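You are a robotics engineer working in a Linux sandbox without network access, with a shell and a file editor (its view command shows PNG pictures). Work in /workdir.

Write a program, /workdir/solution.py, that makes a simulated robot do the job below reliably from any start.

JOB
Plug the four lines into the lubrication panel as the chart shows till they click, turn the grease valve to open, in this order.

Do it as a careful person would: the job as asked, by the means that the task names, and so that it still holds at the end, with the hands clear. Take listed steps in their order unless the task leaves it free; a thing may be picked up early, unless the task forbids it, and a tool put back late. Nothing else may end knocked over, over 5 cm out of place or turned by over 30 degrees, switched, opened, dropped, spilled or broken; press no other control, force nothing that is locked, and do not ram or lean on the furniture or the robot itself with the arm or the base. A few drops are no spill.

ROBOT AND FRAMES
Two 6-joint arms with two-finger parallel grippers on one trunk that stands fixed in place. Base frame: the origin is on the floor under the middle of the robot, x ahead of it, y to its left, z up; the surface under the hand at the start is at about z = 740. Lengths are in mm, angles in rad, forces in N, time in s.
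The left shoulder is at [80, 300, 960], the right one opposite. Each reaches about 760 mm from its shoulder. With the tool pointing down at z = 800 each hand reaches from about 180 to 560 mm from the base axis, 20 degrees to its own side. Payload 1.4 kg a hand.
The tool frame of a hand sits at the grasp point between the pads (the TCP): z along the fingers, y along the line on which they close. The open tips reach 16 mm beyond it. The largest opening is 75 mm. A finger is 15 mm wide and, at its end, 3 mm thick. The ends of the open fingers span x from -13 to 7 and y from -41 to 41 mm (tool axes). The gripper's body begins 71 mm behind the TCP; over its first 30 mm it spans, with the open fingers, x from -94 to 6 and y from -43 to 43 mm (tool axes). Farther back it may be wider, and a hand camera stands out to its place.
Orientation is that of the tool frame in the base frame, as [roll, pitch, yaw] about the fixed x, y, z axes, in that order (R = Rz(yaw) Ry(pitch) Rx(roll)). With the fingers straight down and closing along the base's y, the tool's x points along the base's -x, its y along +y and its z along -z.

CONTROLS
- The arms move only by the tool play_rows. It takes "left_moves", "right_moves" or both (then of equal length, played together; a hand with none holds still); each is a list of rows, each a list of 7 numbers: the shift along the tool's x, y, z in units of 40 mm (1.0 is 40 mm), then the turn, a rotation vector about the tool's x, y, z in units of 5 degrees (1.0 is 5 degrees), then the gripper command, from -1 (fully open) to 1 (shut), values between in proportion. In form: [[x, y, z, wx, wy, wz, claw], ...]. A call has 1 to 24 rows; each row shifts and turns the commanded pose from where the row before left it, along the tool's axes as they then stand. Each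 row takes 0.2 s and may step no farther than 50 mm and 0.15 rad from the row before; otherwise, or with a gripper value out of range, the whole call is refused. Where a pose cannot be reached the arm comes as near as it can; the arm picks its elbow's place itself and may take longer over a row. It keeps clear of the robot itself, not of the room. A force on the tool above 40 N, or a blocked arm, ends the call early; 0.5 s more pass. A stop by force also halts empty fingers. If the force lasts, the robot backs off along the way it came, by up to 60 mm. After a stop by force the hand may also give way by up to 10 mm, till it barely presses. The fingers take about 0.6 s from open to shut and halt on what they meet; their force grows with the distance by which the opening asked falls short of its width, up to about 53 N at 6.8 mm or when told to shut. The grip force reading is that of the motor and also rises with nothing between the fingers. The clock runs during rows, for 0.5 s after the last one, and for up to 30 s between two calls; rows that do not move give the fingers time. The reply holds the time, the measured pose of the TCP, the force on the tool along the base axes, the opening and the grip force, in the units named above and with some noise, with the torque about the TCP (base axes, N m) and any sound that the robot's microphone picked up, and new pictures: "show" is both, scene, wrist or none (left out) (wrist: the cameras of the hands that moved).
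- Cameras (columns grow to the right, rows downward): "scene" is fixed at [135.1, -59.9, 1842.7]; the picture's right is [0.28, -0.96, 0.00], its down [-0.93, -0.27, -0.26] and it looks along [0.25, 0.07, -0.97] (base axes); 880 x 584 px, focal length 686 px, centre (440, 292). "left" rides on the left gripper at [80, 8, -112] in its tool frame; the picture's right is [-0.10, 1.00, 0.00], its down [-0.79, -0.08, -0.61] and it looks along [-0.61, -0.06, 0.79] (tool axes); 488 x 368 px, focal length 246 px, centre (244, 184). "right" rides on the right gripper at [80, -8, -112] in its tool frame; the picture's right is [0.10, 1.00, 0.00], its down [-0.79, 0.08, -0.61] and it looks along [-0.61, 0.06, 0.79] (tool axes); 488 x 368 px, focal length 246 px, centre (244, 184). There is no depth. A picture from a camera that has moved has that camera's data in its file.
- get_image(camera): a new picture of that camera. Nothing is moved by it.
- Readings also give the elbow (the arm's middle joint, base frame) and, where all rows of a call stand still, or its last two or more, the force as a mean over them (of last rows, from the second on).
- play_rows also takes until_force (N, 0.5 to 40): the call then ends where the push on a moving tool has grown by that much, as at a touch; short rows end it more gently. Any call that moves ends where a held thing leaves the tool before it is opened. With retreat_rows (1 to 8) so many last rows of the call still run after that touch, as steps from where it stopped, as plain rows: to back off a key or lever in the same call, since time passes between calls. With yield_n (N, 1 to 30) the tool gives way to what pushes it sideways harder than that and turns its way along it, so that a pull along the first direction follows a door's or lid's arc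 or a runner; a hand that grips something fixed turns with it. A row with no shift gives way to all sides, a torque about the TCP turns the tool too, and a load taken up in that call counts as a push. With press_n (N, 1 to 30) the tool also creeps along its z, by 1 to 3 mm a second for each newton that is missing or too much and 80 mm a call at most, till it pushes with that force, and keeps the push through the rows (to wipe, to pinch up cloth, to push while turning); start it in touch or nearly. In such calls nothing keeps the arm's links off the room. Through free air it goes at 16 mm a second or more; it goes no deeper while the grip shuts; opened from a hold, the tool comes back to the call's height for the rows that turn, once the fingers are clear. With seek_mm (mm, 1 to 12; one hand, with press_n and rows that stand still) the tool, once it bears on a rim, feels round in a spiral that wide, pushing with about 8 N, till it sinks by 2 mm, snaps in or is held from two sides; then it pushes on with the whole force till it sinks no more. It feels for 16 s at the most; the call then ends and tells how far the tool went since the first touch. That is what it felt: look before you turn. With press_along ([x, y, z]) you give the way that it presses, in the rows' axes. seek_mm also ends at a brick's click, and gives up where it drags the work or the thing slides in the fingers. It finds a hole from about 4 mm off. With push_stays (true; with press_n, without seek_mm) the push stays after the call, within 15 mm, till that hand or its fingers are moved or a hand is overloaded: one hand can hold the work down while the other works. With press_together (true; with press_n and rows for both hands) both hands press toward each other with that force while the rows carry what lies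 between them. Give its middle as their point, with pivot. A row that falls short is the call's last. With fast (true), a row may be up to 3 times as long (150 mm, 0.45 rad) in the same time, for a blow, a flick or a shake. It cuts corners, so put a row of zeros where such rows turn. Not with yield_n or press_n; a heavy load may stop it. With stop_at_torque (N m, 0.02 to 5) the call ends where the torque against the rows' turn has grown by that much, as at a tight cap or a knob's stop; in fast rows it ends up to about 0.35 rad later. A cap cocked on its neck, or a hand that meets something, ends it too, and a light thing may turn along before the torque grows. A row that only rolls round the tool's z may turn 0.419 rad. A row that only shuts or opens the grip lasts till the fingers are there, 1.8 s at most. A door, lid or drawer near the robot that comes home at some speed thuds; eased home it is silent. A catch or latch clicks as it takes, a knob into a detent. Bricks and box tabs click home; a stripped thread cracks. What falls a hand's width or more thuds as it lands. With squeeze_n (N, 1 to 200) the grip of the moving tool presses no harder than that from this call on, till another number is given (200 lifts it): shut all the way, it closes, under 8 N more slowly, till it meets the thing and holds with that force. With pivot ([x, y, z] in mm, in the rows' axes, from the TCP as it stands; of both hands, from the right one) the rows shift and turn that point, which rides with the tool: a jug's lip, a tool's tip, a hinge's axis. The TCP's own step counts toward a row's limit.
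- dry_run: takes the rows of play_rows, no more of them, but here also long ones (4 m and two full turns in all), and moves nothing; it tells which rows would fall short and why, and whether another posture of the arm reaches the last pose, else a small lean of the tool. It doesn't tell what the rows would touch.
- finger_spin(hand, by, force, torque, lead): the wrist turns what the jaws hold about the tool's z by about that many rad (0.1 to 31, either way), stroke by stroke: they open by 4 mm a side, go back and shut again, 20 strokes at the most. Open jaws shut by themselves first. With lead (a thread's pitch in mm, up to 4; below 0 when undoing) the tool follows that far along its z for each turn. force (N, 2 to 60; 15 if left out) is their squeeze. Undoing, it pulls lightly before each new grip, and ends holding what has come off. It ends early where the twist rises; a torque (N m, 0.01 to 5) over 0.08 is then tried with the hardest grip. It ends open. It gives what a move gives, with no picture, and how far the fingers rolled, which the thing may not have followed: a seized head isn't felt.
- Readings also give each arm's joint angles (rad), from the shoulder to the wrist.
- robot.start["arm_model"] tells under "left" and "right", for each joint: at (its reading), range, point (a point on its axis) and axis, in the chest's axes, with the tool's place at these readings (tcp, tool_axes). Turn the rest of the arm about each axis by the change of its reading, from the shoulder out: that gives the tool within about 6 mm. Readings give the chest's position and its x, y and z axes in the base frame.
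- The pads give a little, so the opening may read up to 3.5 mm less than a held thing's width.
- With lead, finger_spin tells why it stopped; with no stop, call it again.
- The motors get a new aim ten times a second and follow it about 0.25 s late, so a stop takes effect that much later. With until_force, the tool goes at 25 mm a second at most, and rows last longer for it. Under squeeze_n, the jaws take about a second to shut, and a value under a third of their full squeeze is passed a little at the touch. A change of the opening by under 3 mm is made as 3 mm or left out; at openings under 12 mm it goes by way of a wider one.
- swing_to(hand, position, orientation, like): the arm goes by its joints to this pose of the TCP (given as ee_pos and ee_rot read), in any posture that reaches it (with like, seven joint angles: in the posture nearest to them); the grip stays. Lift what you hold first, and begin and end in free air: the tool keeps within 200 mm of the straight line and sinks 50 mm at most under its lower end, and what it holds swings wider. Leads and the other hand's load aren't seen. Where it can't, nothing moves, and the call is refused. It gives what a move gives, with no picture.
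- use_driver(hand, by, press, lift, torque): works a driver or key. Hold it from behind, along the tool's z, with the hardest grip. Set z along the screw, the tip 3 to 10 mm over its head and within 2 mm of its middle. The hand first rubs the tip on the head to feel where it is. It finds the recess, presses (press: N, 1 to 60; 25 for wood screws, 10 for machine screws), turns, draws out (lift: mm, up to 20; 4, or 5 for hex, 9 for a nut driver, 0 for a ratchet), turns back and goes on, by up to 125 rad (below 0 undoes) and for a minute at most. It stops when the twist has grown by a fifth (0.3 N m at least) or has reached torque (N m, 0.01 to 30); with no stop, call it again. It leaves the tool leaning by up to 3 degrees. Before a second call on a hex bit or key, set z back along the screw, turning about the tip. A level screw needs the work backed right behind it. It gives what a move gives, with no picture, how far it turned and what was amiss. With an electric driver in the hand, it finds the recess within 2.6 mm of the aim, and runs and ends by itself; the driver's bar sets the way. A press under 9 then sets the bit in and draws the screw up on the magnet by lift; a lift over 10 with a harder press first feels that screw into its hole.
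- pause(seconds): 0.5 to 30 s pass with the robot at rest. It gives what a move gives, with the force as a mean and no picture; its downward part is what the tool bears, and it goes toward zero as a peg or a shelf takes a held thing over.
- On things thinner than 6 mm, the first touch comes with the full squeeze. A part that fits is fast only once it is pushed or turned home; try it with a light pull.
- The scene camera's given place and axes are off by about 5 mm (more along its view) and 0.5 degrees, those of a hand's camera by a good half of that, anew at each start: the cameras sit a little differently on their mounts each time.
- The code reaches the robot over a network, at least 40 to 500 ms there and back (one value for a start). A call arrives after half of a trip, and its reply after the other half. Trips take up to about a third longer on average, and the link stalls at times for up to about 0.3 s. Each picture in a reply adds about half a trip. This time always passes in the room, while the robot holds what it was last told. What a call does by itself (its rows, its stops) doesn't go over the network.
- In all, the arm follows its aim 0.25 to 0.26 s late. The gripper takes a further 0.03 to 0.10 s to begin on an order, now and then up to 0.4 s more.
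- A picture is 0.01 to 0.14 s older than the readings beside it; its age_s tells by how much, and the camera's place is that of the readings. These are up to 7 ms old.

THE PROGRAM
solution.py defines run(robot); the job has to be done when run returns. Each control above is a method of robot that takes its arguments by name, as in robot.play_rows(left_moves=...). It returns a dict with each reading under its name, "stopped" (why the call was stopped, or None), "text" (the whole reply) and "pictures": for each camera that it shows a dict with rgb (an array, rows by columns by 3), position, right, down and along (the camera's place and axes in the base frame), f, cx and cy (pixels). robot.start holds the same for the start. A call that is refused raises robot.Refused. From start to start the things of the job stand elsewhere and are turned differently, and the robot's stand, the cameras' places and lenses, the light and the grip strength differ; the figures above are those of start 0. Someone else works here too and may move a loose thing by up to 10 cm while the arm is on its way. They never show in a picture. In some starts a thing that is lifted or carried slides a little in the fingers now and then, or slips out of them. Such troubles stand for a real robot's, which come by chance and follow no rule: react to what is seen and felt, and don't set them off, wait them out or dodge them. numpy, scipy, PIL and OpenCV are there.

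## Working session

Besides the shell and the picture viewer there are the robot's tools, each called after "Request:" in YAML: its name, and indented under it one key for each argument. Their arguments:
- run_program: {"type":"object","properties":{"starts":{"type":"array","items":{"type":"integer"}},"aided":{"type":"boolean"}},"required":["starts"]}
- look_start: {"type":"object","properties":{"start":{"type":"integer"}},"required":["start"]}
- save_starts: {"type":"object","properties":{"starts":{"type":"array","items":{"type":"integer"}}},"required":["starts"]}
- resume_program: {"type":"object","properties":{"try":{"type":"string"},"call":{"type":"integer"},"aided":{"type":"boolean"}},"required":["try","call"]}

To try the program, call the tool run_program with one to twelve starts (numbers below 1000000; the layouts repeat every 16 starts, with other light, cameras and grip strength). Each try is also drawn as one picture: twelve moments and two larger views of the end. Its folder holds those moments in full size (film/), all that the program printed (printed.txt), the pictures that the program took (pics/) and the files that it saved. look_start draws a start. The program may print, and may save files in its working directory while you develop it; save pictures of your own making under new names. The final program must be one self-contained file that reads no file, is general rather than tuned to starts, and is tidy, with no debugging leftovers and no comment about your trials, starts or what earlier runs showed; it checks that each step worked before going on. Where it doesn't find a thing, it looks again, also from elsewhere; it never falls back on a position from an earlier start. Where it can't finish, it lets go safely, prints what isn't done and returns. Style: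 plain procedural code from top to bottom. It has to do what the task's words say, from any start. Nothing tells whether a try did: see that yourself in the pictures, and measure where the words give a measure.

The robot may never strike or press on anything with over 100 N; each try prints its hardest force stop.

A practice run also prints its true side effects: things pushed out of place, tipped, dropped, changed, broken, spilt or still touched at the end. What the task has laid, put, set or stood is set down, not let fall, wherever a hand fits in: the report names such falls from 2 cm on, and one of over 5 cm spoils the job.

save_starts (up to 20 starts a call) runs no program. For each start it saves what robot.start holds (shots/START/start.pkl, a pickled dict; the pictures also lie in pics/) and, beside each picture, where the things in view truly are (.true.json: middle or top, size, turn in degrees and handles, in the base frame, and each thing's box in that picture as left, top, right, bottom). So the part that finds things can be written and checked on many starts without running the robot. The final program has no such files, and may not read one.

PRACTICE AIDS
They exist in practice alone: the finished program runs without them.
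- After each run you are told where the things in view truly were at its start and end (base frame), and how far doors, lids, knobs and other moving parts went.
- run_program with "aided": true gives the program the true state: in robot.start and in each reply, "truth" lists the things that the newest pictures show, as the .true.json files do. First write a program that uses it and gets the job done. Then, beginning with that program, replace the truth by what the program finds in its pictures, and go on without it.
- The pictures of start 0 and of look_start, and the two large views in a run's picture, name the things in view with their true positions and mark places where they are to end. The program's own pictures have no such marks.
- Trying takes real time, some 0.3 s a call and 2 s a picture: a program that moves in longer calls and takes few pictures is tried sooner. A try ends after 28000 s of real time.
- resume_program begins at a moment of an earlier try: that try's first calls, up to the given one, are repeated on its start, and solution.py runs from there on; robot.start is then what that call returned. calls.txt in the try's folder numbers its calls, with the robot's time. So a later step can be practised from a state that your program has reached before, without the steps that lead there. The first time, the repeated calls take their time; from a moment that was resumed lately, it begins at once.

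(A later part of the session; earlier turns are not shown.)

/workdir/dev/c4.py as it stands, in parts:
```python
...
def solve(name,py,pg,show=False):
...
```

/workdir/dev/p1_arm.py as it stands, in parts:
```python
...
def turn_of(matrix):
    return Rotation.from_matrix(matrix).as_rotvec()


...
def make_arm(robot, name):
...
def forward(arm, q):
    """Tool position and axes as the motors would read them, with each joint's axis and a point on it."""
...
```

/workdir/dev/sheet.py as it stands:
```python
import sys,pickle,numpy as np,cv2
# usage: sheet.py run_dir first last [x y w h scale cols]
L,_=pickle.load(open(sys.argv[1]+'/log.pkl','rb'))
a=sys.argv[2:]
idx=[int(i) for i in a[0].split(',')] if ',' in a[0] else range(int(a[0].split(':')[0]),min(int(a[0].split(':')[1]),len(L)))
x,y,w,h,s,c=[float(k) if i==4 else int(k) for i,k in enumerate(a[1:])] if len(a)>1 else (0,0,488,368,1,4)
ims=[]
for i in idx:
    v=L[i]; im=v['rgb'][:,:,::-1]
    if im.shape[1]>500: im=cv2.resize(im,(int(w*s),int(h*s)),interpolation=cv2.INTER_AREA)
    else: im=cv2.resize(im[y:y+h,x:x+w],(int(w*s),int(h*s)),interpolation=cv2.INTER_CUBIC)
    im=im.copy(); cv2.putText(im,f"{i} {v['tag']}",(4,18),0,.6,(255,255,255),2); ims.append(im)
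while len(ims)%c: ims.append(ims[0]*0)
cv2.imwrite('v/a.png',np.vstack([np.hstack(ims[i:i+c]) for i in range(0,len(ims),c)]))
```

```bash
cd /workdir; tail -32 runs/005_start0/calls.txt | cut -c1-220 | head -24; python3 dev/sheet.py runs/005_start0 19:31 170 60 150 150 2.7 4
cat > dev/k1.py <<'EOF'
exec(open('dev/p1_arm.py').read())
import pickle,types,sys
np.set_printoptions(suppress=True, linewidth=170, precision=2)
st=pickle.load(open('shots/0/start.pkl','rb'))
arm=make_arm(types.SimpleNamespace(start=st),'left')
def ikr(P,R,q):
    for i in range(10):
        p,Q,ax,pt=forward(arm,q); q=q+np.linalg.solve(np.r_[np.cross(ax,p-pt).T,ax.T],np.r_[P-p,turn_of(R@Q.T)])
    return q
C=[c for c in pickle.load(open(sys.argv[1]+'/log.pkl','rb'))[1]['calls'] if c['h']=='left']
for c in C[-36:]:
    q=ikr(*c['read'],c['q']); qa=ikr(*c['aim'],q); p,Q,ax,pt=forward(arm,q)
    tau=np.cross(ax,p-pt)@c['f']/1000+ax@c['m']
    print(c['n'],np.degrees(qa-q),-tau,(c['aim'][0]-c['read'][0]).round(1),c['stopped'] or '')
EOF
python3 dev/k1.py runs/005_start0
```

```text
60 83.5 s play_rows
61 84.3 s play_rows
62 85.4 s play_rows
63 86.2 s play_rows
64 87.2 s play_rows
65 88.2 s play_rows
66 89.0 s play_rows
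67 90.1 s play_rows
68 91.1 s play_rows
69 91.9 s play_rows
70 92.9 s play_rows
71 93.9 s play_rows
72 94.7 s play_rows
73 95.8 s play_rows
74 96.8 s play_rows
75 98.0 s play_rows
76 99.1 s play_rows
77 100.1 s play_rows
78 100.9 s play_rows
79 102.0 s play_rows
80 103.0 s play_rows
81 103.8 s play_rows
82 104.8 s play_rows
83 105.6 s play_rows
19 [-0.04  0.25 -0.62  0.37 -0.06 -0.32] [-0.11 -0.52 -1.2  -0.65  0.04 -0.01] [2.2 0.2 0.8] 
19 [-0.16  0.3  -0.7   0.63 -0.05 -0.19] [-0.21 -0.34 -1.15 -0.67  0.08  0.04] [1.5 1.  0.5] 
19 [-0.04  0.32 -0.63  0.37  0.09 -0.06] [-0.07 -0.52 -0.97 -0.5  -0.01  0.01] [2.1 0.5 0.4] 
19 [ 0.07  0.19 -0.39  0.19  0.1   0.07] [-0.11 -0.03  0.14  0.13  0.04 -0.04] [ 1.4 -0.2  0.3] 
19 [ 0.13  0.22 -0.42  0.11  0.09  0.16] [ 0.52 -0.1  -0.52 -0.33 -0.23  0.04] [ 1.8 -0.8  0.3] 
19 [ 0.13  0.21 -0.39  0.1   0.09  0.16] [ 0.27 -0.33 -0.6  -0.31 -0.14 -0.03] [ 1.7 -0.8  0.3] 
20 [ 0.09 -0.03 -0.47 -0.93  0.15 -0.02] [ 0.16 -0.42 -0.61 -0.3  -0.09  0.04] [ 7.2 -0.4  3.2] 
20 [ 0.06 -0.16 -0.35 -0.91  0.14 -0.05] [ 0.12 -0.08 -0.41 -0.34 -0.03 -0.02] [ 6.7 -0.2  3.5] 
21 [ 0.14 -0.38 -0.71 -1.89  0.28 -0.07] [-0.29 -0.62 -1.9  -1.14  0.1  -0.06] [13.8 -0.6  7.8] 
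21 [-0.02 -0.69 -0.86 -3.29  0.21 -0.05] [-0.02 -1.34 -1.99 -1.04  0.03 -0.04] [21.3  0.1 12.3] 
21 [-0.03 -0.64 -0.92 -3.22  0.23 -0.01] [-0.09 -1.39 -1.88 -0.91  0.06 -0.05] [21.3  0.2 12.2] 
22 [-0.02 -0.85 -1.13 -4.54  0.23 -0.09] [-0.12 -1.67 -3.1  -1.76  0.08 -0.03] [28.5 -0.1 16.5] 
22 [ 0.11 -1.03 -1.4  -5.81  0.28 -0.07] [-0.45 -1.81 -3.95 -2.28  0.22 -0.1 ] [35.8 -1.1 21.2] 
22 [ 0.01 -1.07 -1.34 -5.84  0.28 -0.06] [-0.02 -1.39 -1.87 -0.98  0.02  0.02] [35.6 -0.4 21.2] 
23 [-0.21 -1.17 -1.7  -7.    0.19 -0.08] [ 0.42 -2.43 -2.31 -0.89 -0.15  0.08] [42.8  0.5 25.9] 
23 [ 0.05 -1.51 -2.17 -9.63  0.44 -0.19] [ 0.08 -1.59 -1.36 -0.65 -0.04  0.  ] [56.6 -0.8 36.1] 
23 [ 0.02 -1.56 -2.14 -9.68  0.36 -0.11] [-0.65 -2.02 -3.05 -1.63  0.26 -0.06] [56.7 -0.9 36.3] 
24 [  0.04  -2.06  -2.8  -11.23   0.43  -0.07] [ 0.25 -3.65 -4.82 -2.56 -0.08  0.01] [67.4 -1.1 47.9] 
24 [  0.07  -2.45  -3.22 -13.96   0.53  -0.03] [-0.39 -4.16 -7.28 -3.94  0.22 -0.02] [80.3 -1.5 60. ] 
24 [ -0.04  -2.43  -3.27 -14.72   0.67  -0.03] [-0.16 -0.31  0.03  0.01  0.02  0.02] [83.8 -0.5 61. ] stopped in row 1 (left hand): the arm was blocked; the commanded pose is now the measured one
25 [ 0.09 -0.23 -0.73 -2.44 -0.04  0.  ] [-0.38 -0.32 -0.09  0.01  0.2  -0.13] [15.6 -1.3  7.9] 
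25 [-0.01 -0.47 -1.39 -4.97  0.16  0.03] [ 0.09 -0.64 -1.34 -0.8  -0.   -0.03] [30.9 -0.5 16.6] 
25 [-0.01 -0.47 -1.43 -4.93  0.16  0.03] [-0.58 -0.54 -1.37 -0.85  0.28 -0.03] [31.  -0.5 16.7] 
26 [-0.12 -0.8  -1.88 -7.75  0.08 -0.05] [-0.66 -2.34 -4.16 -2.25  0.24 -0.04] [45.8 -0.4 26.4] 
26 [ -0.14  -1.11  -2.5  -10.26   0.16  -0.05] [ 0.02 -2.14 -4.13 -2.29 -0.02  0.02] [59.9 -0.5 37.2] 
26 [ -0.14  -1.12  -2.51 -10.24   0.16  -0.05] [ 0.1  -1.92 -3.96 -2.27  0.   -0.  ] [59.9 -0.5 37.3] 
27 [ -0.22  -1.36  -3.08 -12.92   0.23  -0.05] [ 0.03 -2.38 -4.34 -2.45  0.03  0.02] [73.7 -0.1 48.4] 
27 [ -0.06  -1.44  -3.01 -12.96   0.28   0.05] [-0.04 -2.66 -4.55 -2.55  0.07  0.01] [73.6 -1.1 48.7] 
28 [-0.19 -0.05 -0.15 -0.42  0.01 -0.02] [-0.11 -0.01 -1.9  -1.31  0.09  0.03] [3.  1.2 1.5] 
28 [-0.05  0.03 -0.18 -0.42 -0.03 -0.1 ] [-0.13  0.14 -0.45 -0.36  0.09 -0.04] [2.9 0.2 1.1] 
28 [ 0.14 -0.01 -0.12  0.3   0.17  0.12] [-0.3   0.24  0.27  0.07  0.15 -0.05] [-0.4 -0.5  0.2] 
28 [ 0.15 -0.   -0.12  0.3   0.18  0.14] [-0.2   0.11  0.04 -0.04  0.11 -0.06] [-0.4 -0.6  0.2] 
29 [ 0.04 -0.26 -0.4   1.3  -0.2   0.07] [ 0.07 -0.85 -1.08 -0.38  0.01  0.05] [-2.3 -0.8  2.1] 
29 [ 0.11 -0.28 -0.48  1.11 -0.16  0.13] [ 0.06 -0.16  0.09  0.16 -0.03  0.07] [-1.  -1.2  2.8] 
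30 [ 0.44  0.45 -0.44  0.93  0.12  0.32] [ 0.28 -0.98 -2.8  -1.84 -0.16  0.35] [-2.4 -2.2 -1.1] 
30 [ 0.21  0.43 -0.41  1.    0.04  0.39] [-0.19  0.13 -0.58 -0.56  0.08  0.08] [-2.6 -0.9 -1.2] 
```

View /workdir/v/a.png

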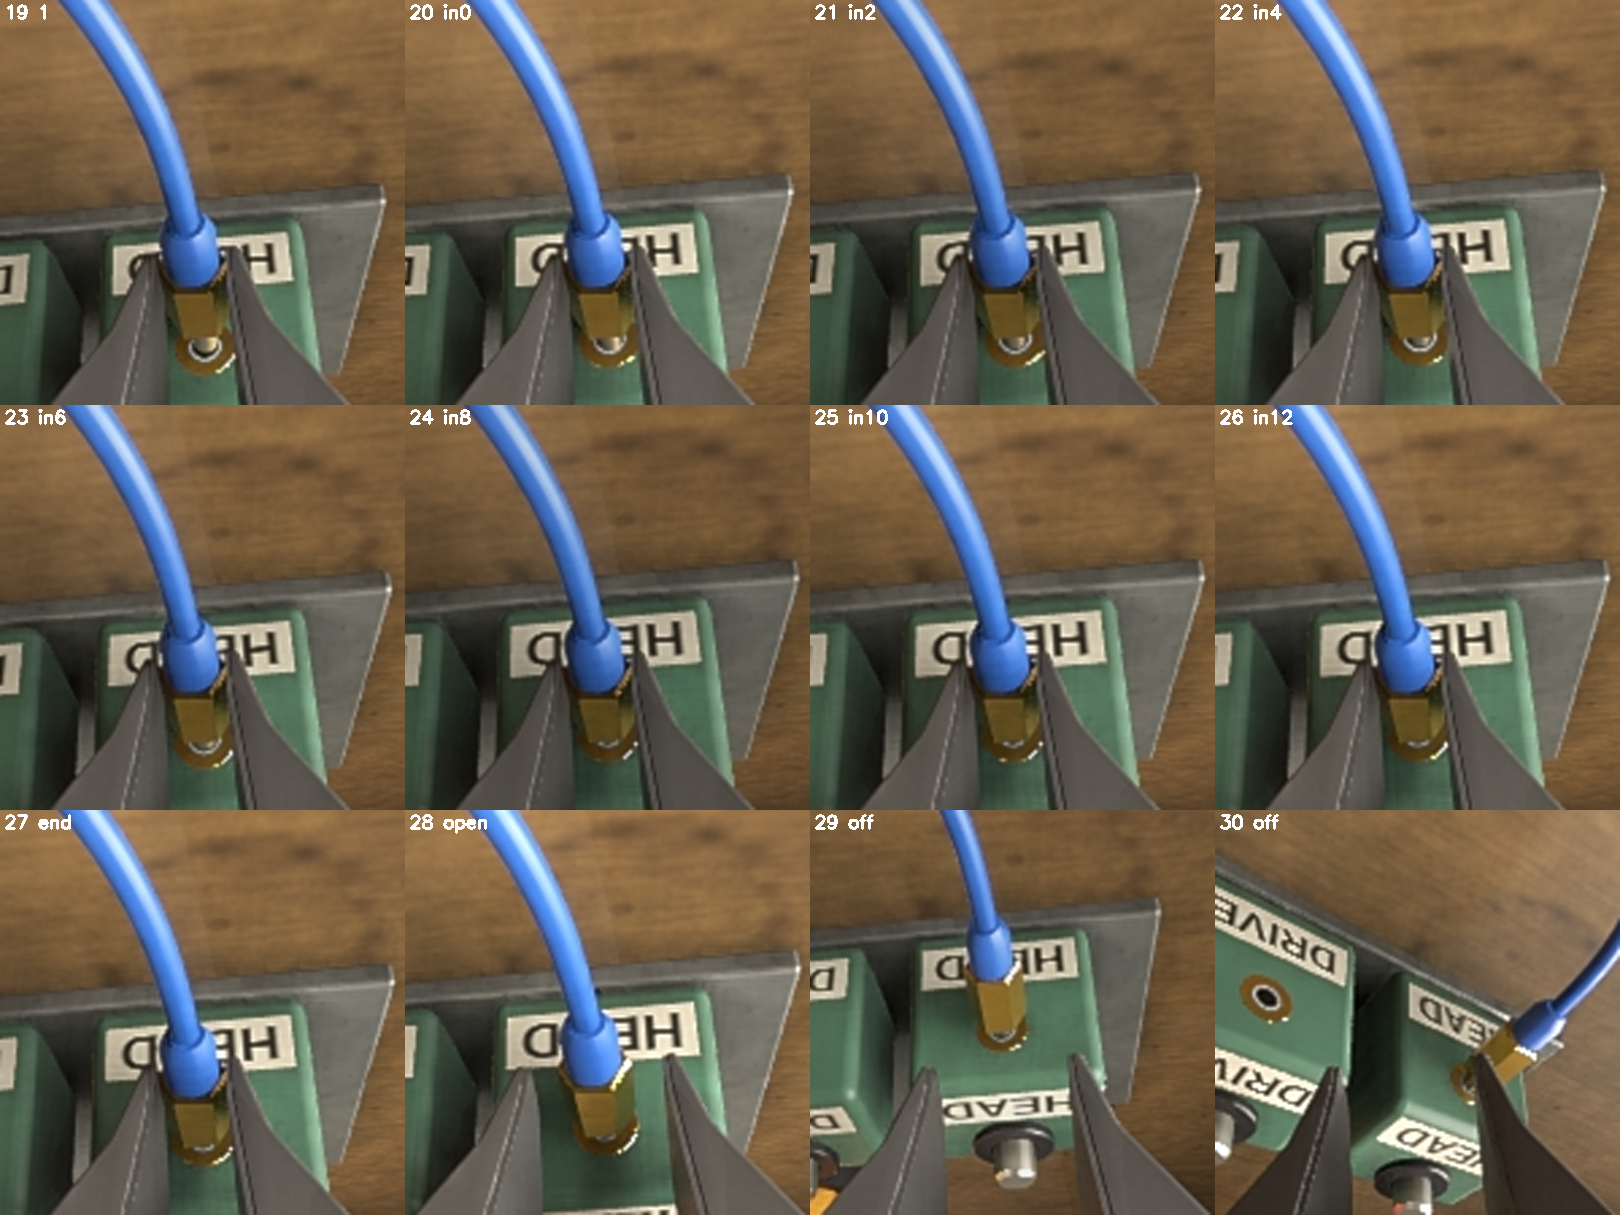

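```bash
cd /workdir && ls dev runs && cat dev/p1_arm.py
```

```text
dev:
allv.pkl
base.py
c1.py
c2.py
c3.py
c4.py
devtools.py
e1.py
e2.py
e3.py
e4.py
k1.py
m1.py
m2.py
m3.py
m4.py
m5.py
p1_arm.py
p2_panel.py
sheet.py
tex.png
views.pkl
w.py

runs:
002_start0
003_start0
003_start1
003_start11
003_start14
003_start2
003_start5
003_start6
003_start9
004_start0
005_start0
"""Plugs the four grease lines into the lubrication panel as its chart shows, then opens the grease valve.

Lengths are in mm. Headings and tilts are in degrees: heading 0 is straight ahead, and a tilted hand
points forward and down, which keeps its wedge-shaped fingers off the panel.
"""
import itertools

import cv2
import numpy as np
from scipy.optimize import least_squares
from scipy.spatial.transform import Rotation

UP = np.array([0.0, 0.0, 1.0])
AHEAD = np.array([1.0, 0.0, 0.0])

# The panel, measured from the middle of its row of sockets.
SOCKET_Y = np.array([225, 150, 67.5, 22.5, -22.5, -67.5, -150, -225])
SOCKET_HEIGHT = 46.0
BLOCK_TOP = 20.0
VALVE_PIVOT = np.array([72.0, 0.0, 40.0])
NOMINAL_TABLE = 740.0

# The arms: moving joints, their errors, and the hand.
JOINTS = [0, 1, 3, 4, 5, 6]
ERROR_SPREAD = np.r_[0.5, 0.5, 0.5, 4.0, 2.0, 3.0, [2.5] * 3, [0.3] * 3, [1.5] * 3]
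SAG_PER_NM = np.radians([0.0, 0.05, 0.015, 0.35, 0.9, 0.0])
BASE_PLAY = np.radians(0.11)
FULL_OPENING = 75.0


# ---------------------------------------------------------------- geometry

def turn(vector):
    return cv2.Rodrigues(np.asarray(vector, float))[0]


def turn_of(matrix):
    return Rotation.from_matrix(matrix).as_rotvec()


def unit(vector):
    return vector / np.linalg.norm(vector)


def wrap(degrees):
    return (degrees + 180) % 360 - 180


def level(heading):
    return np.array([np.cos(np.radians(heading)), np.sin(np.radians(heading)), 0.0])


def heading_of(vector):
    return np.degrees(np.arctan2(vector[1], vector[0]))


def facing(heading, tilt, roll=0.0):
    """The tool's orientation for a heading, a tilt, and a roll about the heading."""
    return Rotation.from_euler('yxz', [-tilt, roll, heading], degrees=True).as_matrix() @ np.diag([-1.0, 1.0, -1.0])


# ---------------------------------------------------------------- arm model

def make_arm(robot, name):
    model = robot.start['arm_model'][name]
    chest = np.array(robot.start['chest position'])
    axes = np.array(model['axis'], float)[JOINTS]
    arm = dict(robot=robot, name=name, side=1 if name == 'left' else -1,
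               axes=axes / np.linalg.norm(axes, axis=1)[:, None], points=np.array(model['point'])[JOINTS] + chest,
               home=np.array(model['at'])[JOINTS], limits=np.array(model['range'])[JOINTS],
               home_tcp=np.array(model['tcp']) + chest,
               home_axes=Rotation.from_matrix(np.array(model['tool_axes']).T).as_matrix(),
               errors=np.zeros(len(ERROR_SPREAD)), shift=np.zeros(3), sightings=[], play=0.0, opening=FULL_OPENING)
    arm['q'] = arm['home']
    note_reply(arm, robot.start)
    arm['aim'] = arm['read']
    return arm


def forward(arm, q):
    """Tool position and axes as the motors would read them, with each joint's axis and a point on it."""
    rot, shift, axes, points = np.eye(3), np.zeros(3), [], []
    for axis, point, angle in zip(arm['axes'], arm['points'], q - arm['home']):
        axes.append(rot @ axis)
        points.append(rot @ point + shift)
        step = turn(axis * angle)
        shift = shift + rot @ (point - step @ point)
        rot = rot @ step
    return rot @ arm['home_tcp'] + shift, rot @ arm['home_axes'], np.array(axes), np.array(points)


def posture(arm, q, play=0.0):
    """What the error model needs to know of a posture: the joints' lines, and their sag and play."""
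    tcp, rot, axes, points = forward(arm, q)
    centres = np.array([(points[1] + points[2]) / 2, (points[2] + points[3]) / 2, points[4], points[5],
                        tcp + rot @ [-44, 0, -95]])
    weights = 9.81 * np.array([1.3, 0.9, 0.45, 0.4, 0.7])
    levers = np.array([weights[max(j - 1, 0):] @ (centres[max(j - 1, 0):] - points[j]) for j in range(6)])
    torques = (levers[:, 0] * axes[:, 1] - levers[:, 1] * axes[:, 0]) / 1000
    return dict(axes=axes, points=points, give=SAG_PER_NM * torques + np.r_[play, np.zeros(5)])


def bend(stance, errors, position, rot):
    """Moves a pose on the hand by the joints' errors."""
    angles = np.radians(errors[:6]) + stance['give']
    for j in range(5, -1, -1):
        step = turn(stance['axes'][j] * angles[j])
        position, rot = stance['points'][j] + step @ (position - stance['points'][j]), step @ rot
    return position, rot


def zero_shift(arm, errors):
    """The joints' errors leave the TCP nearly right in the home posture; this is the shift that says so."""
    stance = dict(axes=arm['axes'], points=arm['points'], give=np.zeros(6))
    return arm['home_tcp'] - bend(stance, errors, arm['home_tcp'], np.eye(3))[0] + errors[12:15]


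def true_pose(arm):
    position, rot = bend(posture(arm, arm['q'], arm['play']), arm['errors'], *arm['read'])
    return position + arm['shift'], rot


def solve_arm(arm, position, rot, q, margin=0.03):
    """Joint readings that bring the hand truly to a pose, or near it, and whether they get there."""
    low, high = arm['limits'][:, 0] + margin, arm['limits'][:, 1] - margin
    low[2] = 0.65
    give = None
    for _ in range(25):
        if give is None:
            give = np.radians(arm['errors'][:6]) + posture(arm, q, arm['play'])['give']
            fresh = True
        tcp, axes_now, axes, points = forward(arm, q + give)
        miss = np.r_[(position - arm['shift'] - tcp) / 300, turn_of(rot @ axes_now.T)]
        if np.abs(miss).max() < 2e-4:
            if fresh:
                return q, True
            give = None
            continue
        jacobian = np.r_[np.cross(axes, tcp - points).T / 300, axes.T]
        step = np.linalg.solve(jacobian.T @ jacobian + 1e-3 * np.eye(6), jacobian.T @ miss)
        before, q = q, np.clip(q + step * min(1.0, 0.5 / np.abs(step).max()), low, high)
        fresh = False
        if np.abs(q - before).max() < 1e-5:
            break
    return q, False


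def reaches(arm, position, rot, margin=0.08):
    """Whether the arm can take this pose with some room left in its joints."""
    azimuth = heading_of(position - arm['points'][0])
    seed = arm['home'].copy()
    seed[0] += np.radians(azimuth) * arm['axes'][0, 2]
    seed[5] += np.radians(np.clip(wrap(heading_of(np.cross(rot[:, 1], UP)) - azimuth), -110, 110)) * arm['axes'][5, 2]
    q, reached = solve_arm(arm, position, rot, seed, margin)
    return reached and q[2] > 0.8


# ---------------------------------------------------------------- moving

def note_reply(arm, reply):
    name = arm['name']
    q = np.array(reply[name + '_joint angles'])[JOINTS]
    arm['play'] = float(np.clip(arm['play'] - (q[0] - arm['q'][0]), -BASE_PLAY, BASE_PLAY))
    arm['q'] = q
    arm['read'] = (np.array(reply[name + '_ee_pos'], float),
                   Rotation.from_euler('xyz', reply[name + '_ee_rot']).as_matrix())
    arm['width'] = reply[name + '_gripper_width']
    arm['force'] = np.array(reply[name + '_ft_force'], float)


def play(arm, aims, show='none', **options):
    """Plays one row for each commanded pose, and returns the last reply."""
    rows, (position, rot) = [], arm['aim']
    claw = float(np.clip(1 - 2 * arm['opening'] / FULL_OPENING, -1, 1))
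    for next_position, next_rot in aims:
        shift, twist = next_position - position, turn_of(rot.T @ next_rot)
        count = max(1, int(np.ceil(max(np.linalg.norm(shift) / 48, np.linalg.norm(twist) / 0.145))))
        for k in range(count):
            local = (rot @ turn(twist * k / count)).T @ shift / count
            rows.append([*map(float, local / 40), *map(float, np.degrees(twist) / count / 5), claw])
        position, rot = next_position, next_rot
    arm['aim'] = (position, rot)
    for first in range(0, len(rows), 24):
        reply = arm['robot'].play_rows(**{arm['name'] + '_moves': rows[first:first + 24]}, show=show, **options)
        note_reply(arm, reply)
        if reply['stopped']:
            arm['aim'] = arm['read']
            break
    return reply


def hold(arm, rows=1, **options):
    return play(arm, [arm['aim']] * rows, **options)


def set_opening(arm, opening, rows=3):
    arm['opening'] = opening
    return hold(arm, rows)


def move(arm, *poses, step=45.0):
    """Takes the hand along straight lines through true poses; tells whether it went unhindered."""
    (position, rot), q, aims = true_pose(arm), arm['q'], []
    for goal, goal_rot in poses:
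        # The heading turns the way that the wrist can follow, which is not always the shorter one.
        ends = []
        for point, axes in ((position, rot), (goal, goal_rot)):
            azimuth, heading = heading_of(point - arm['points'][0]), heading_of(np.cross(axes[:, 1], UP))
            ends.append(np.radians(azimuth + wrap(heading - azimuth)))
        swing = ends[1] - ends[0]
        lean = turn_of(rot.T @ turn(-swing * UP) @ goal_rot)
        count = int(np.ceil(max(np.linalg.norm(goal - position) / step,
                                np.hypot(swing, np.linalg.norm(lean)) / (0.003 * step), 1)))
        for share in np.arange(1, count + 1) / count:
            q, _ = solve_arm(arm, position + share * (goal - position),
                             turn(share * swing * UP) @ rot @ turn(share * lean), q)
            aims.append(forward(arm, q)[:2])
        position, rot = goal, goal_rot
    return not play(arm, aims)['stopped']


def nudge(arm, shift, twist=np.zeros(3), rows=1, **options):
    """Shifts and turns the commanded pose, in the base's axes."""
    position, rot = arm['aim']
    shares = np.arange(1, rows + 1) / rows
    return play(arm, [(position + shift * share, turn(twist * share) @ rot) for share in shares], **options)


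def settle(arm, goal, goal_rot, within=0.6, tries=5):
    """Works against the joints' friction and sag till the hand truly stands at the pose."""
    for _ in range(tries):
        position, rot = true_pose(arm)
        twist = turn_of(goal_rot @ rot.T)
        if np.linalg.norm(goal - position) < within and np.linalg.norm(twist) < np.radians(1.5 * within):
            break
        nudge(arm, goal - position, twist)
    return np.linalg.norm(goal - true_pose(arm)[0])


def park(arm):
    position, rot = true_pose(arm)
    rest = np.array([300.0, 350.0 * arm['side'], 930.0])
    if np.linalg.norm(position - rest) > 15:
        arm['opening'] = FULL_OPENING
        move(arm, (np.r_[position[:2], max(position[2], 890.0)], rot), (rest, facing(10 * arm['side'], 5)))
```

```bash
cd /workdir && cat dev/p2_panel.py && cat dev/devtools.py && cat dev/e4.py
```

```text
# ---------------------------------------------------------------- pictures

def view_of(picture):
    return dict(rgb=picture['rgb'], f=picture['f'], centre=np.array([picture['cx'], picture['cy']]) - 0.5,
                eye=np.array(picture['position'], float),
                axes=np.c_[picture['right'], picture['down'], picture['along']])


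def place_camera(view, errors, shift):
    """Puts a hand camera's view where the arm's errors truly leave it."""
    eye, axes, tool = view['as_read']
    eye, axes = bend(view['stance'], errors, eye + tool @ errors[6:9],
                     turn(tool @ np.radians(errors[9:12])) @ axes)
    view['eye'], view['axes'] = eye + shift, axes


def look(arm):
    """A picture from the hand's camera, taken at rest."""
    view = view_of(hold(arm, show='wrist')['pictures'][arm['name']])
    view['as_read'] = (view['eye'], view['axes'], arm['read'][1])
    view['stance'] = posture(arm, arm['q'], arm['play'])
    view['tool'] = true_pose(arm)
    view['width'] = arm['width']
    place_camera(view, arm['errors'], arm['shift'])
    return view


def project(view, points):
    local = (points - view['eye']) @ view['axes']
    return local[..., :2] / np.maximum(local[..., 2:], 1.0) * view['f'] + view['centre']


def sample(image, pixels, method=cv2.INTER_LINEAR):
    """The image's values at a 2D array of pixels; zero outside it."""
    pixels = np.clip(pixels, -5000, 5000).astype(np.float32)
    return cv2.remap(image, pixels[..., 0], pixels[..., 1], method)


def shares(rgb):
    """Each colour's share of a pixel's brightness."""
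    rgb = rgb.astype(np.float32)
    return (rgb + 6) / (rgb.sum(-1, keepdims=True) + 18)


# ---------------------------------------------------------------- the panel

def find_panel_roughly(views):
    """Where the green blocks, the grey manifold and the red caps fit the pictures best, and how well."""
    bearings = SOCKET_Y[np.abs(SOCKET_Y) > 100]
    green = [(x, y + dy, z) for y in bearings for dy in (-19, 19) for x, z in ((0, -5), (0, 10), (32, 20), (45, 20))]
    grey = [(x, y, z) for y in (-88, -45, 0, 45, 88) for x, z in ((0, -20), (0, 10), (10, 20), (35, 20))]
    red = [(72, y, 43) for y in (-35, -50, -65)]
    xs, ys = np.meshgrid(np.arange(340, 640, 5.0), np.arange(-260, 260, 5.0))
    origins = np.c_[xs.ravel(), ys.ravel(), np.full(xs.size, NOMINAL_TABLE + SOCKET_HEIGHT)]
    total = 0.0
    for view in views:
        r, g, b = shares(view['rgb']).transpose(2, 0, 1)
        maps = ((g - r > 0.04) & (g > b), (np.abs(r - b) < 0.07) & (g - r < 0.04), (r - g > 0.28))
        for mask, points, weight in zip(maps, (green, grey, red), (1.0, 0.3, 0.3)):
            blurred = cv2.GaussianBlur(mask.astype(np.float32), (0, 0), 2.5)
            total = total + weight * sample(blurred, project(view, origins[:, None] + points)).mean(1)
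    return origins[total.argmax()], total.max() / len(views)


def face_picture(view, origin, ys, zs):
    """The view straightened onto the plane of the sockets."""
    y, z = np.meshgrid(ys, zs)
    points = origin + np.stack([0 * y, y, z], -1)
    return sample(view['rgb'], project(view, points), cv2.INTER_CUBIC).astype(np.float32)


def ring_likeness(face, scale):
    """How well each place of a straightened view looks like a socket: a dark hole in a brass ring."""
    def disc(radius):
        grid = np.arange(-round(radius * scale), round(radius * scale) + 1) / scale
        return np.hypot(*np.meshgrid(grid, grid))

    radii = disc(6.5)
    pattern = np.where(radii < 3, 0, np.where(radii < 4.2, 1, 0.6)).astype(np.float32)
    pattern = cv2.GaussianBlur(pattern, (0, 0), 0.8 * scale)
    grey = cv2.GaussianBlur(face.mean(2), (0, 0), 0.5 * scale)
    likeness = cv2.matchTemplate(np.pad(grey, len(radii) // 2, 'edge'), pattern, cv2.TM_CCOEFF_NORMED)
    radii = disc(13)
    ring, around = 1.0 * ((radii > 4.5) & (radii < 7.5)), 1.0 * ((radii > 10) & (radii < 13))
    r, g, b = shares(face).transpose(2, 0, 1)
    brass = cv2.filter2D(r - b, -1, ring / ring.sum() - around / around.sum())
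    on_green = cv2.filter2D(g - r, -1, around / around.sum()) > 0.04
    return likeness * (brass > 0.03), on_green


def match_socket_row(view, origin):
    """Tells the sockets apart in a view whose place is known only roughly: (socket, pixel) pairs."""
    ys, zs = np.arange(350, -350, -1.0), np.arange(100, -100, -1.0)
    likeness, on_green = ring_likeness(face_picture(view, origin, ys, zs), 1)
    rows, cols = np.nonzero((likeness == cv2.dilate(likeness, np.ones((9, 9)))) & (likeness > 0.45))
    keep = np.argsort(-likeness[rows, cols])[:14]
    rows, cols = rows[keep], cols[keep]
    spots = ys[cols] + 1j * zs[rows]
    wrong_block = 100.0 * (on_green[rows, cols] != (np.abs(SOCKET_Y) > 100)[:, None])
    best, pairs = 0.0, []
    for a, b in itertools.permutations(range(len(spots)), 2):
        for s, t in itertools.combinations(range(8), 2):
            stretch = (spots[a] - spots[b]) / (SOCKET_Y[s] - SOCKET_Y[t])
            if abs(stretch - 1) > 0.3:
                continue
            expected = spots[a] + stretch * (SOCKET_Y - SOCKET_Y[s])
            gaps = np.abs(expected[:, None] - spots) + wrong_block
            found = np.nonzero(gaps.min(1) < 9)[0]
            score = (1 - gaps.min(1)[found] / 30).sum() - np.abs(expected - SOCKET_Y).mean() / 100
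            if score > best:
                best, pairs = score, [(k, spots[gaps[k].argmin()]) for k in found]
    return [(k, project(view, origin + [0, spot.real, spot.imag])) for k, spot in pairs] if len(pairs) >= 4 else []


def sight_sockets(view, origin, within, sockets=range(8)):
    """The open sockets that show near their expected places, to a fraction of a pixel: (socket, pixel) pairs."""
    scale, pairs = 3, []
    offsets = np.arange((within + 13) * scale, -(within + 13) * scale - 1, -1) / scale
    for k in sockets:
        face = face_picture(view, origin, SOCKET_Y[k] + offsets, offsets)
        likeness = ring_likeness(face, scale)[0][13 * scale:-13 * scale, 13 * scale:-13 * scale]
        i, j = np.unravel_index(likeness.argmax(), likeness.shape)
        if likeness[i, j] < 0.68 or min(i, j) == 0 or max(i, j) == len(likeness) - 1:
            continue
        if face[i + 5 * scale:i + 21 * scale, j + 5 * scale:j + 21 * scale].sum(2).min() == 0:
            continue
        row, col = likeness[i, j - 1:j + 2], likeness[i - 1:i + 2, j]
        dj, di = (0.5 * (v[0] - v[2]) / (v[0] - 2 * v[1] + v[2] - 1e-9) for v in (row, col))
        spot = origin + [0, SOCKET_Y[k] + within - (j + dj) / scale, within - (i + di) / scale]
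        pairs.append((k, project(view, spot)))
    return pairs


def fit_arms(cell):
    """Fits both arms' errors and the panel's place to all the sockets sighted so far."""
    arms, size = cell['arms'], len(ERROR_SPREAD)

    def misses(x):
        origin = x[-3:]
        out = [(origin - cell['rough_origin']) / [30, 30, 1.5]]
        for n, arm in enumerate(arms):
            errors = x[n * size:(n + 1) * size]
            shift = zero_shift(arm, errors)
            out.append(errors / ERROR_SPREAD)
            for view, pairs in arm['sightings']:
                place_camera(view, errors, shift)
                points = origin + np.array([[0, SOCKET_Y[k], 0] for k, _ in pairs])
                miss = (project(view, points) - [pixel for _, pixel in pairs]).ravel() / 0.5
                out.append(miss / (1 + (miss / 3) ** 2) ** 0.25)
        return np.concatenate(out)

    x = least_squares(misses, np.r_[arms[0]['errors'], arms[1]['errors'], cell['origin']], max_nfev=25,
                      x_scale=np.r_[ERROR_SPREAD, ERROR_SPREAD, 3, 3, 3], diff_step=None).x
    misses(x)
    cell['origin'], cell['table'] = x[-3:], x[-1] - SOCKET_HEIGHT
    for n, arm in enumerate(arms):
        arm['errors'] = x[n * size:(n + 1) * size]
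        arm['shift'] = zero_shift(arm, arm['errors'])


def calibrate(cell, arm):
    """Looks at the sockets from several postures to learn where this arm's hand and camera truly are."""
    side, good = arm['side'], 0
    stations = [(-75, 45, 60, 0, 28, 0), (-60, 160, 50, 0, 30, 0), (-55, 130, 105, -28, 2, 0),
                (-70, 30, 70, 32, 22, 0), (-90, 185, 65, -42, 35, 0), (-130, 90, 100, 0, 12, 0),
                (-50, 110, 45, 8, 38, 12), (-50, 0, 60, -10, 22, -10),
                (-60, 90, 50, 0, 30, 0), (-50, -30, 50, 0, 32, 0), (-60, 130, 80, 20, 15, 0)]
    for x, y, z, heading, tilt, roll in stations:
        position, rot = cell['origin'] + [x, side * y, z], facing(side * heading, tilt, side * roll)
        if good >= 7 or not reaches(arm, position, rot):
            continue
        move(arm, (position, rot))
        view = look(arm)
        pairs = match_socket_row(view, cell['origin']) if good == 0 else sight_sockets(view, cell['origin'], 14)
        if len(pairs) < 2:
            continue
        for _ in range(2):
            arm['sightings'] = arm['sightings'][:good] + [(view, pairs)]
            fit_arms(cell)
            pairs = sight_sockets(view, cell['origin'], 4) or pairs
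        good += 1
    park(arm)
    return good >= 3


# ---- development only
import pickle, time
np.set_printoptions(suppress=True, linewidth=170, precision=2)
LOG = []; CALLS = []
_look = look
def look(arm, tag=''):
    import inspect
    v = _look(arm)
    v['tag'] = tag or inspect.stack()[1].function; v['hand'] = arm['name']; v['errors'] = arm['errors'].copy(); v['n'] = len(LOG)
    v['truth'] = arm.get('reply', {}).get('truth'); v['t'] = arm.get('reply', {}).get('t')
    LOG.append(v)
    return v
_note = note_reply
def note_reply(arm, reply):
    _note(arm, reply); arm['reply'] = reply
    if 'aim' in arm: CALLS.append(dict(h=arm['name'], aim=arm['aim'], read=arm['read'], q=arm['q'], f=arm['force'], m=reply[arm['name'] + '_moment'], t=reply['t'], stopped=reply['stopped'], w=arm['width'], n=len(LOG)))
def dump(**extra):
    pickle.dump((LOG, dict(extra, calls=CALLS)), open('log.pkl', 'wb'))
def run(robot):
    try: run2(robot)
    finally: dump()
def run2(robot):
    st=robot.start
    cell=dict(arms=[make_arm(robot,'left'),make_arm(robot,'right')])
    o,s=find_panel_roughly([view_of(st['pictures']['scene'])]); print('rough',o,s)
    cell['origin']=cell['rough_origin']=o
    for arm in cell['arms']:
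        t0=time.process_time()
        print(calibrate(cell,arm),cell['origin'],arm['errors'],[len(p) for _,p in arm['sightings']],time.process_time()-t0)
    for arm in cell['arms']:
        print([np.abs(project(v,cell['origin']+np.array([[0,SOCKET_Y[k],0] for k,_ in p]))-[u for _,u in p]).max().round(1).item() for v,p in arm['sightings']])
    arm=cell['arms'][0]
    T=[t for t in st['truth'] if t['name'].startswith('blue')]
    c=max((np.array(t['centre']) for t in T if 'plug' in t['name']),key=lambda c:c[1])
    e=max((np.array(k) for k in T[0]['corners']),key=lambda c:c[1]); d=unit(c-e); hd=heading_of(d)
    tilt=25; R=facing(hd,tilt); P=c-d*13+UP*11.8
    arm['opening']=32
    move(arm,(P+UP*70,R)); look(arm,'above')
    move(arm,(P+UP*25,R)); print(settle(arm,P+UP*25,R)); look(arm,'near')
    for k in (12,4,0):
        nudge(arm,P+UP*k-true_pose(arm)[0]); print(k,true_pose(arm)[0]-P,arm['force'])
    print(settle(arm,P,R),true_pose(arm)[0]-P,arm['force']); look(arm,'down')
    r=set_opening(arm,0,5); print('width',arm['width'],r['left_grasp_force'],true_pose(arm)[0]-P,arm['force']); look(arm,'shut')
    move(arm,(P+UP*60,R),step=20); look(arm,'lift'); print('width',arm['width'])
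    tipl=R.T@(c+d*26-P); print('tip in tool',tipl)
    S=cell['origin']+[0,225,0]; R=facing(0,tilt); G=S-R@tipl+UP*1.5
    def rep(k,r):
        p,Q=true_pose(arm); print(k,'tip',p+Q@tipl-S,np.degrees(turn_of(Q@R.T)),'F',arm['force'],arm['width'],r['stopped'],[l for l in r['text'].split('\n') if not l.startswith(('left','right','chest','t:'))])
    move(arm,(G+[-50,0,25],R),(G+[-30,0,0],R),step=20)
    for k in (20,10,5,3,2,1):
        p,Q=true_pose(arm); r=nudge(arm,G-AHEAD*k-p,turn_of(R@Q.T)); rep(k,r)
    look(arm,'1')
    KP=np.array([80,80,80,10,10,10.])
    def push(dF):
        p,Q,ax,pt=forward(arm,arm['q']); tau=np.cross(ax,p+Q@tipl-pt)@AHEAD*dF/1000
        qa=solve_arm(dict(arm,errors=arm['errors']*0,shift=np.zeros(3)),*arm['aim'],arm['q'])[0]
        a0=forward(arm,qa); a1=forward(arm,qa+tau/KP)
        return nudge(arm,a1[0]-a0[0],turn_of(a1[1]@a0[1].T),rows=2)
    for k in range(14):
        r=push(1.0 if k<6 else 2.0); rep(k,r)
        if k%2==0: look(arm,f'in{k}')
        if r['stopped'] or 'click' in r['text']: break
    look(arm,'end')
    p,Q=true_pose(arm); move(arm,(p,Q)); rep('relax',hold(arm))
    set_opening(arm,28); look(arm,'open')
    move(arm,(G+[-10,0,50],R),step=20); look(arm,'off')
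    move(arm,(G+[-10,-60,50],facing(40,20))); look(arm,'off')
```

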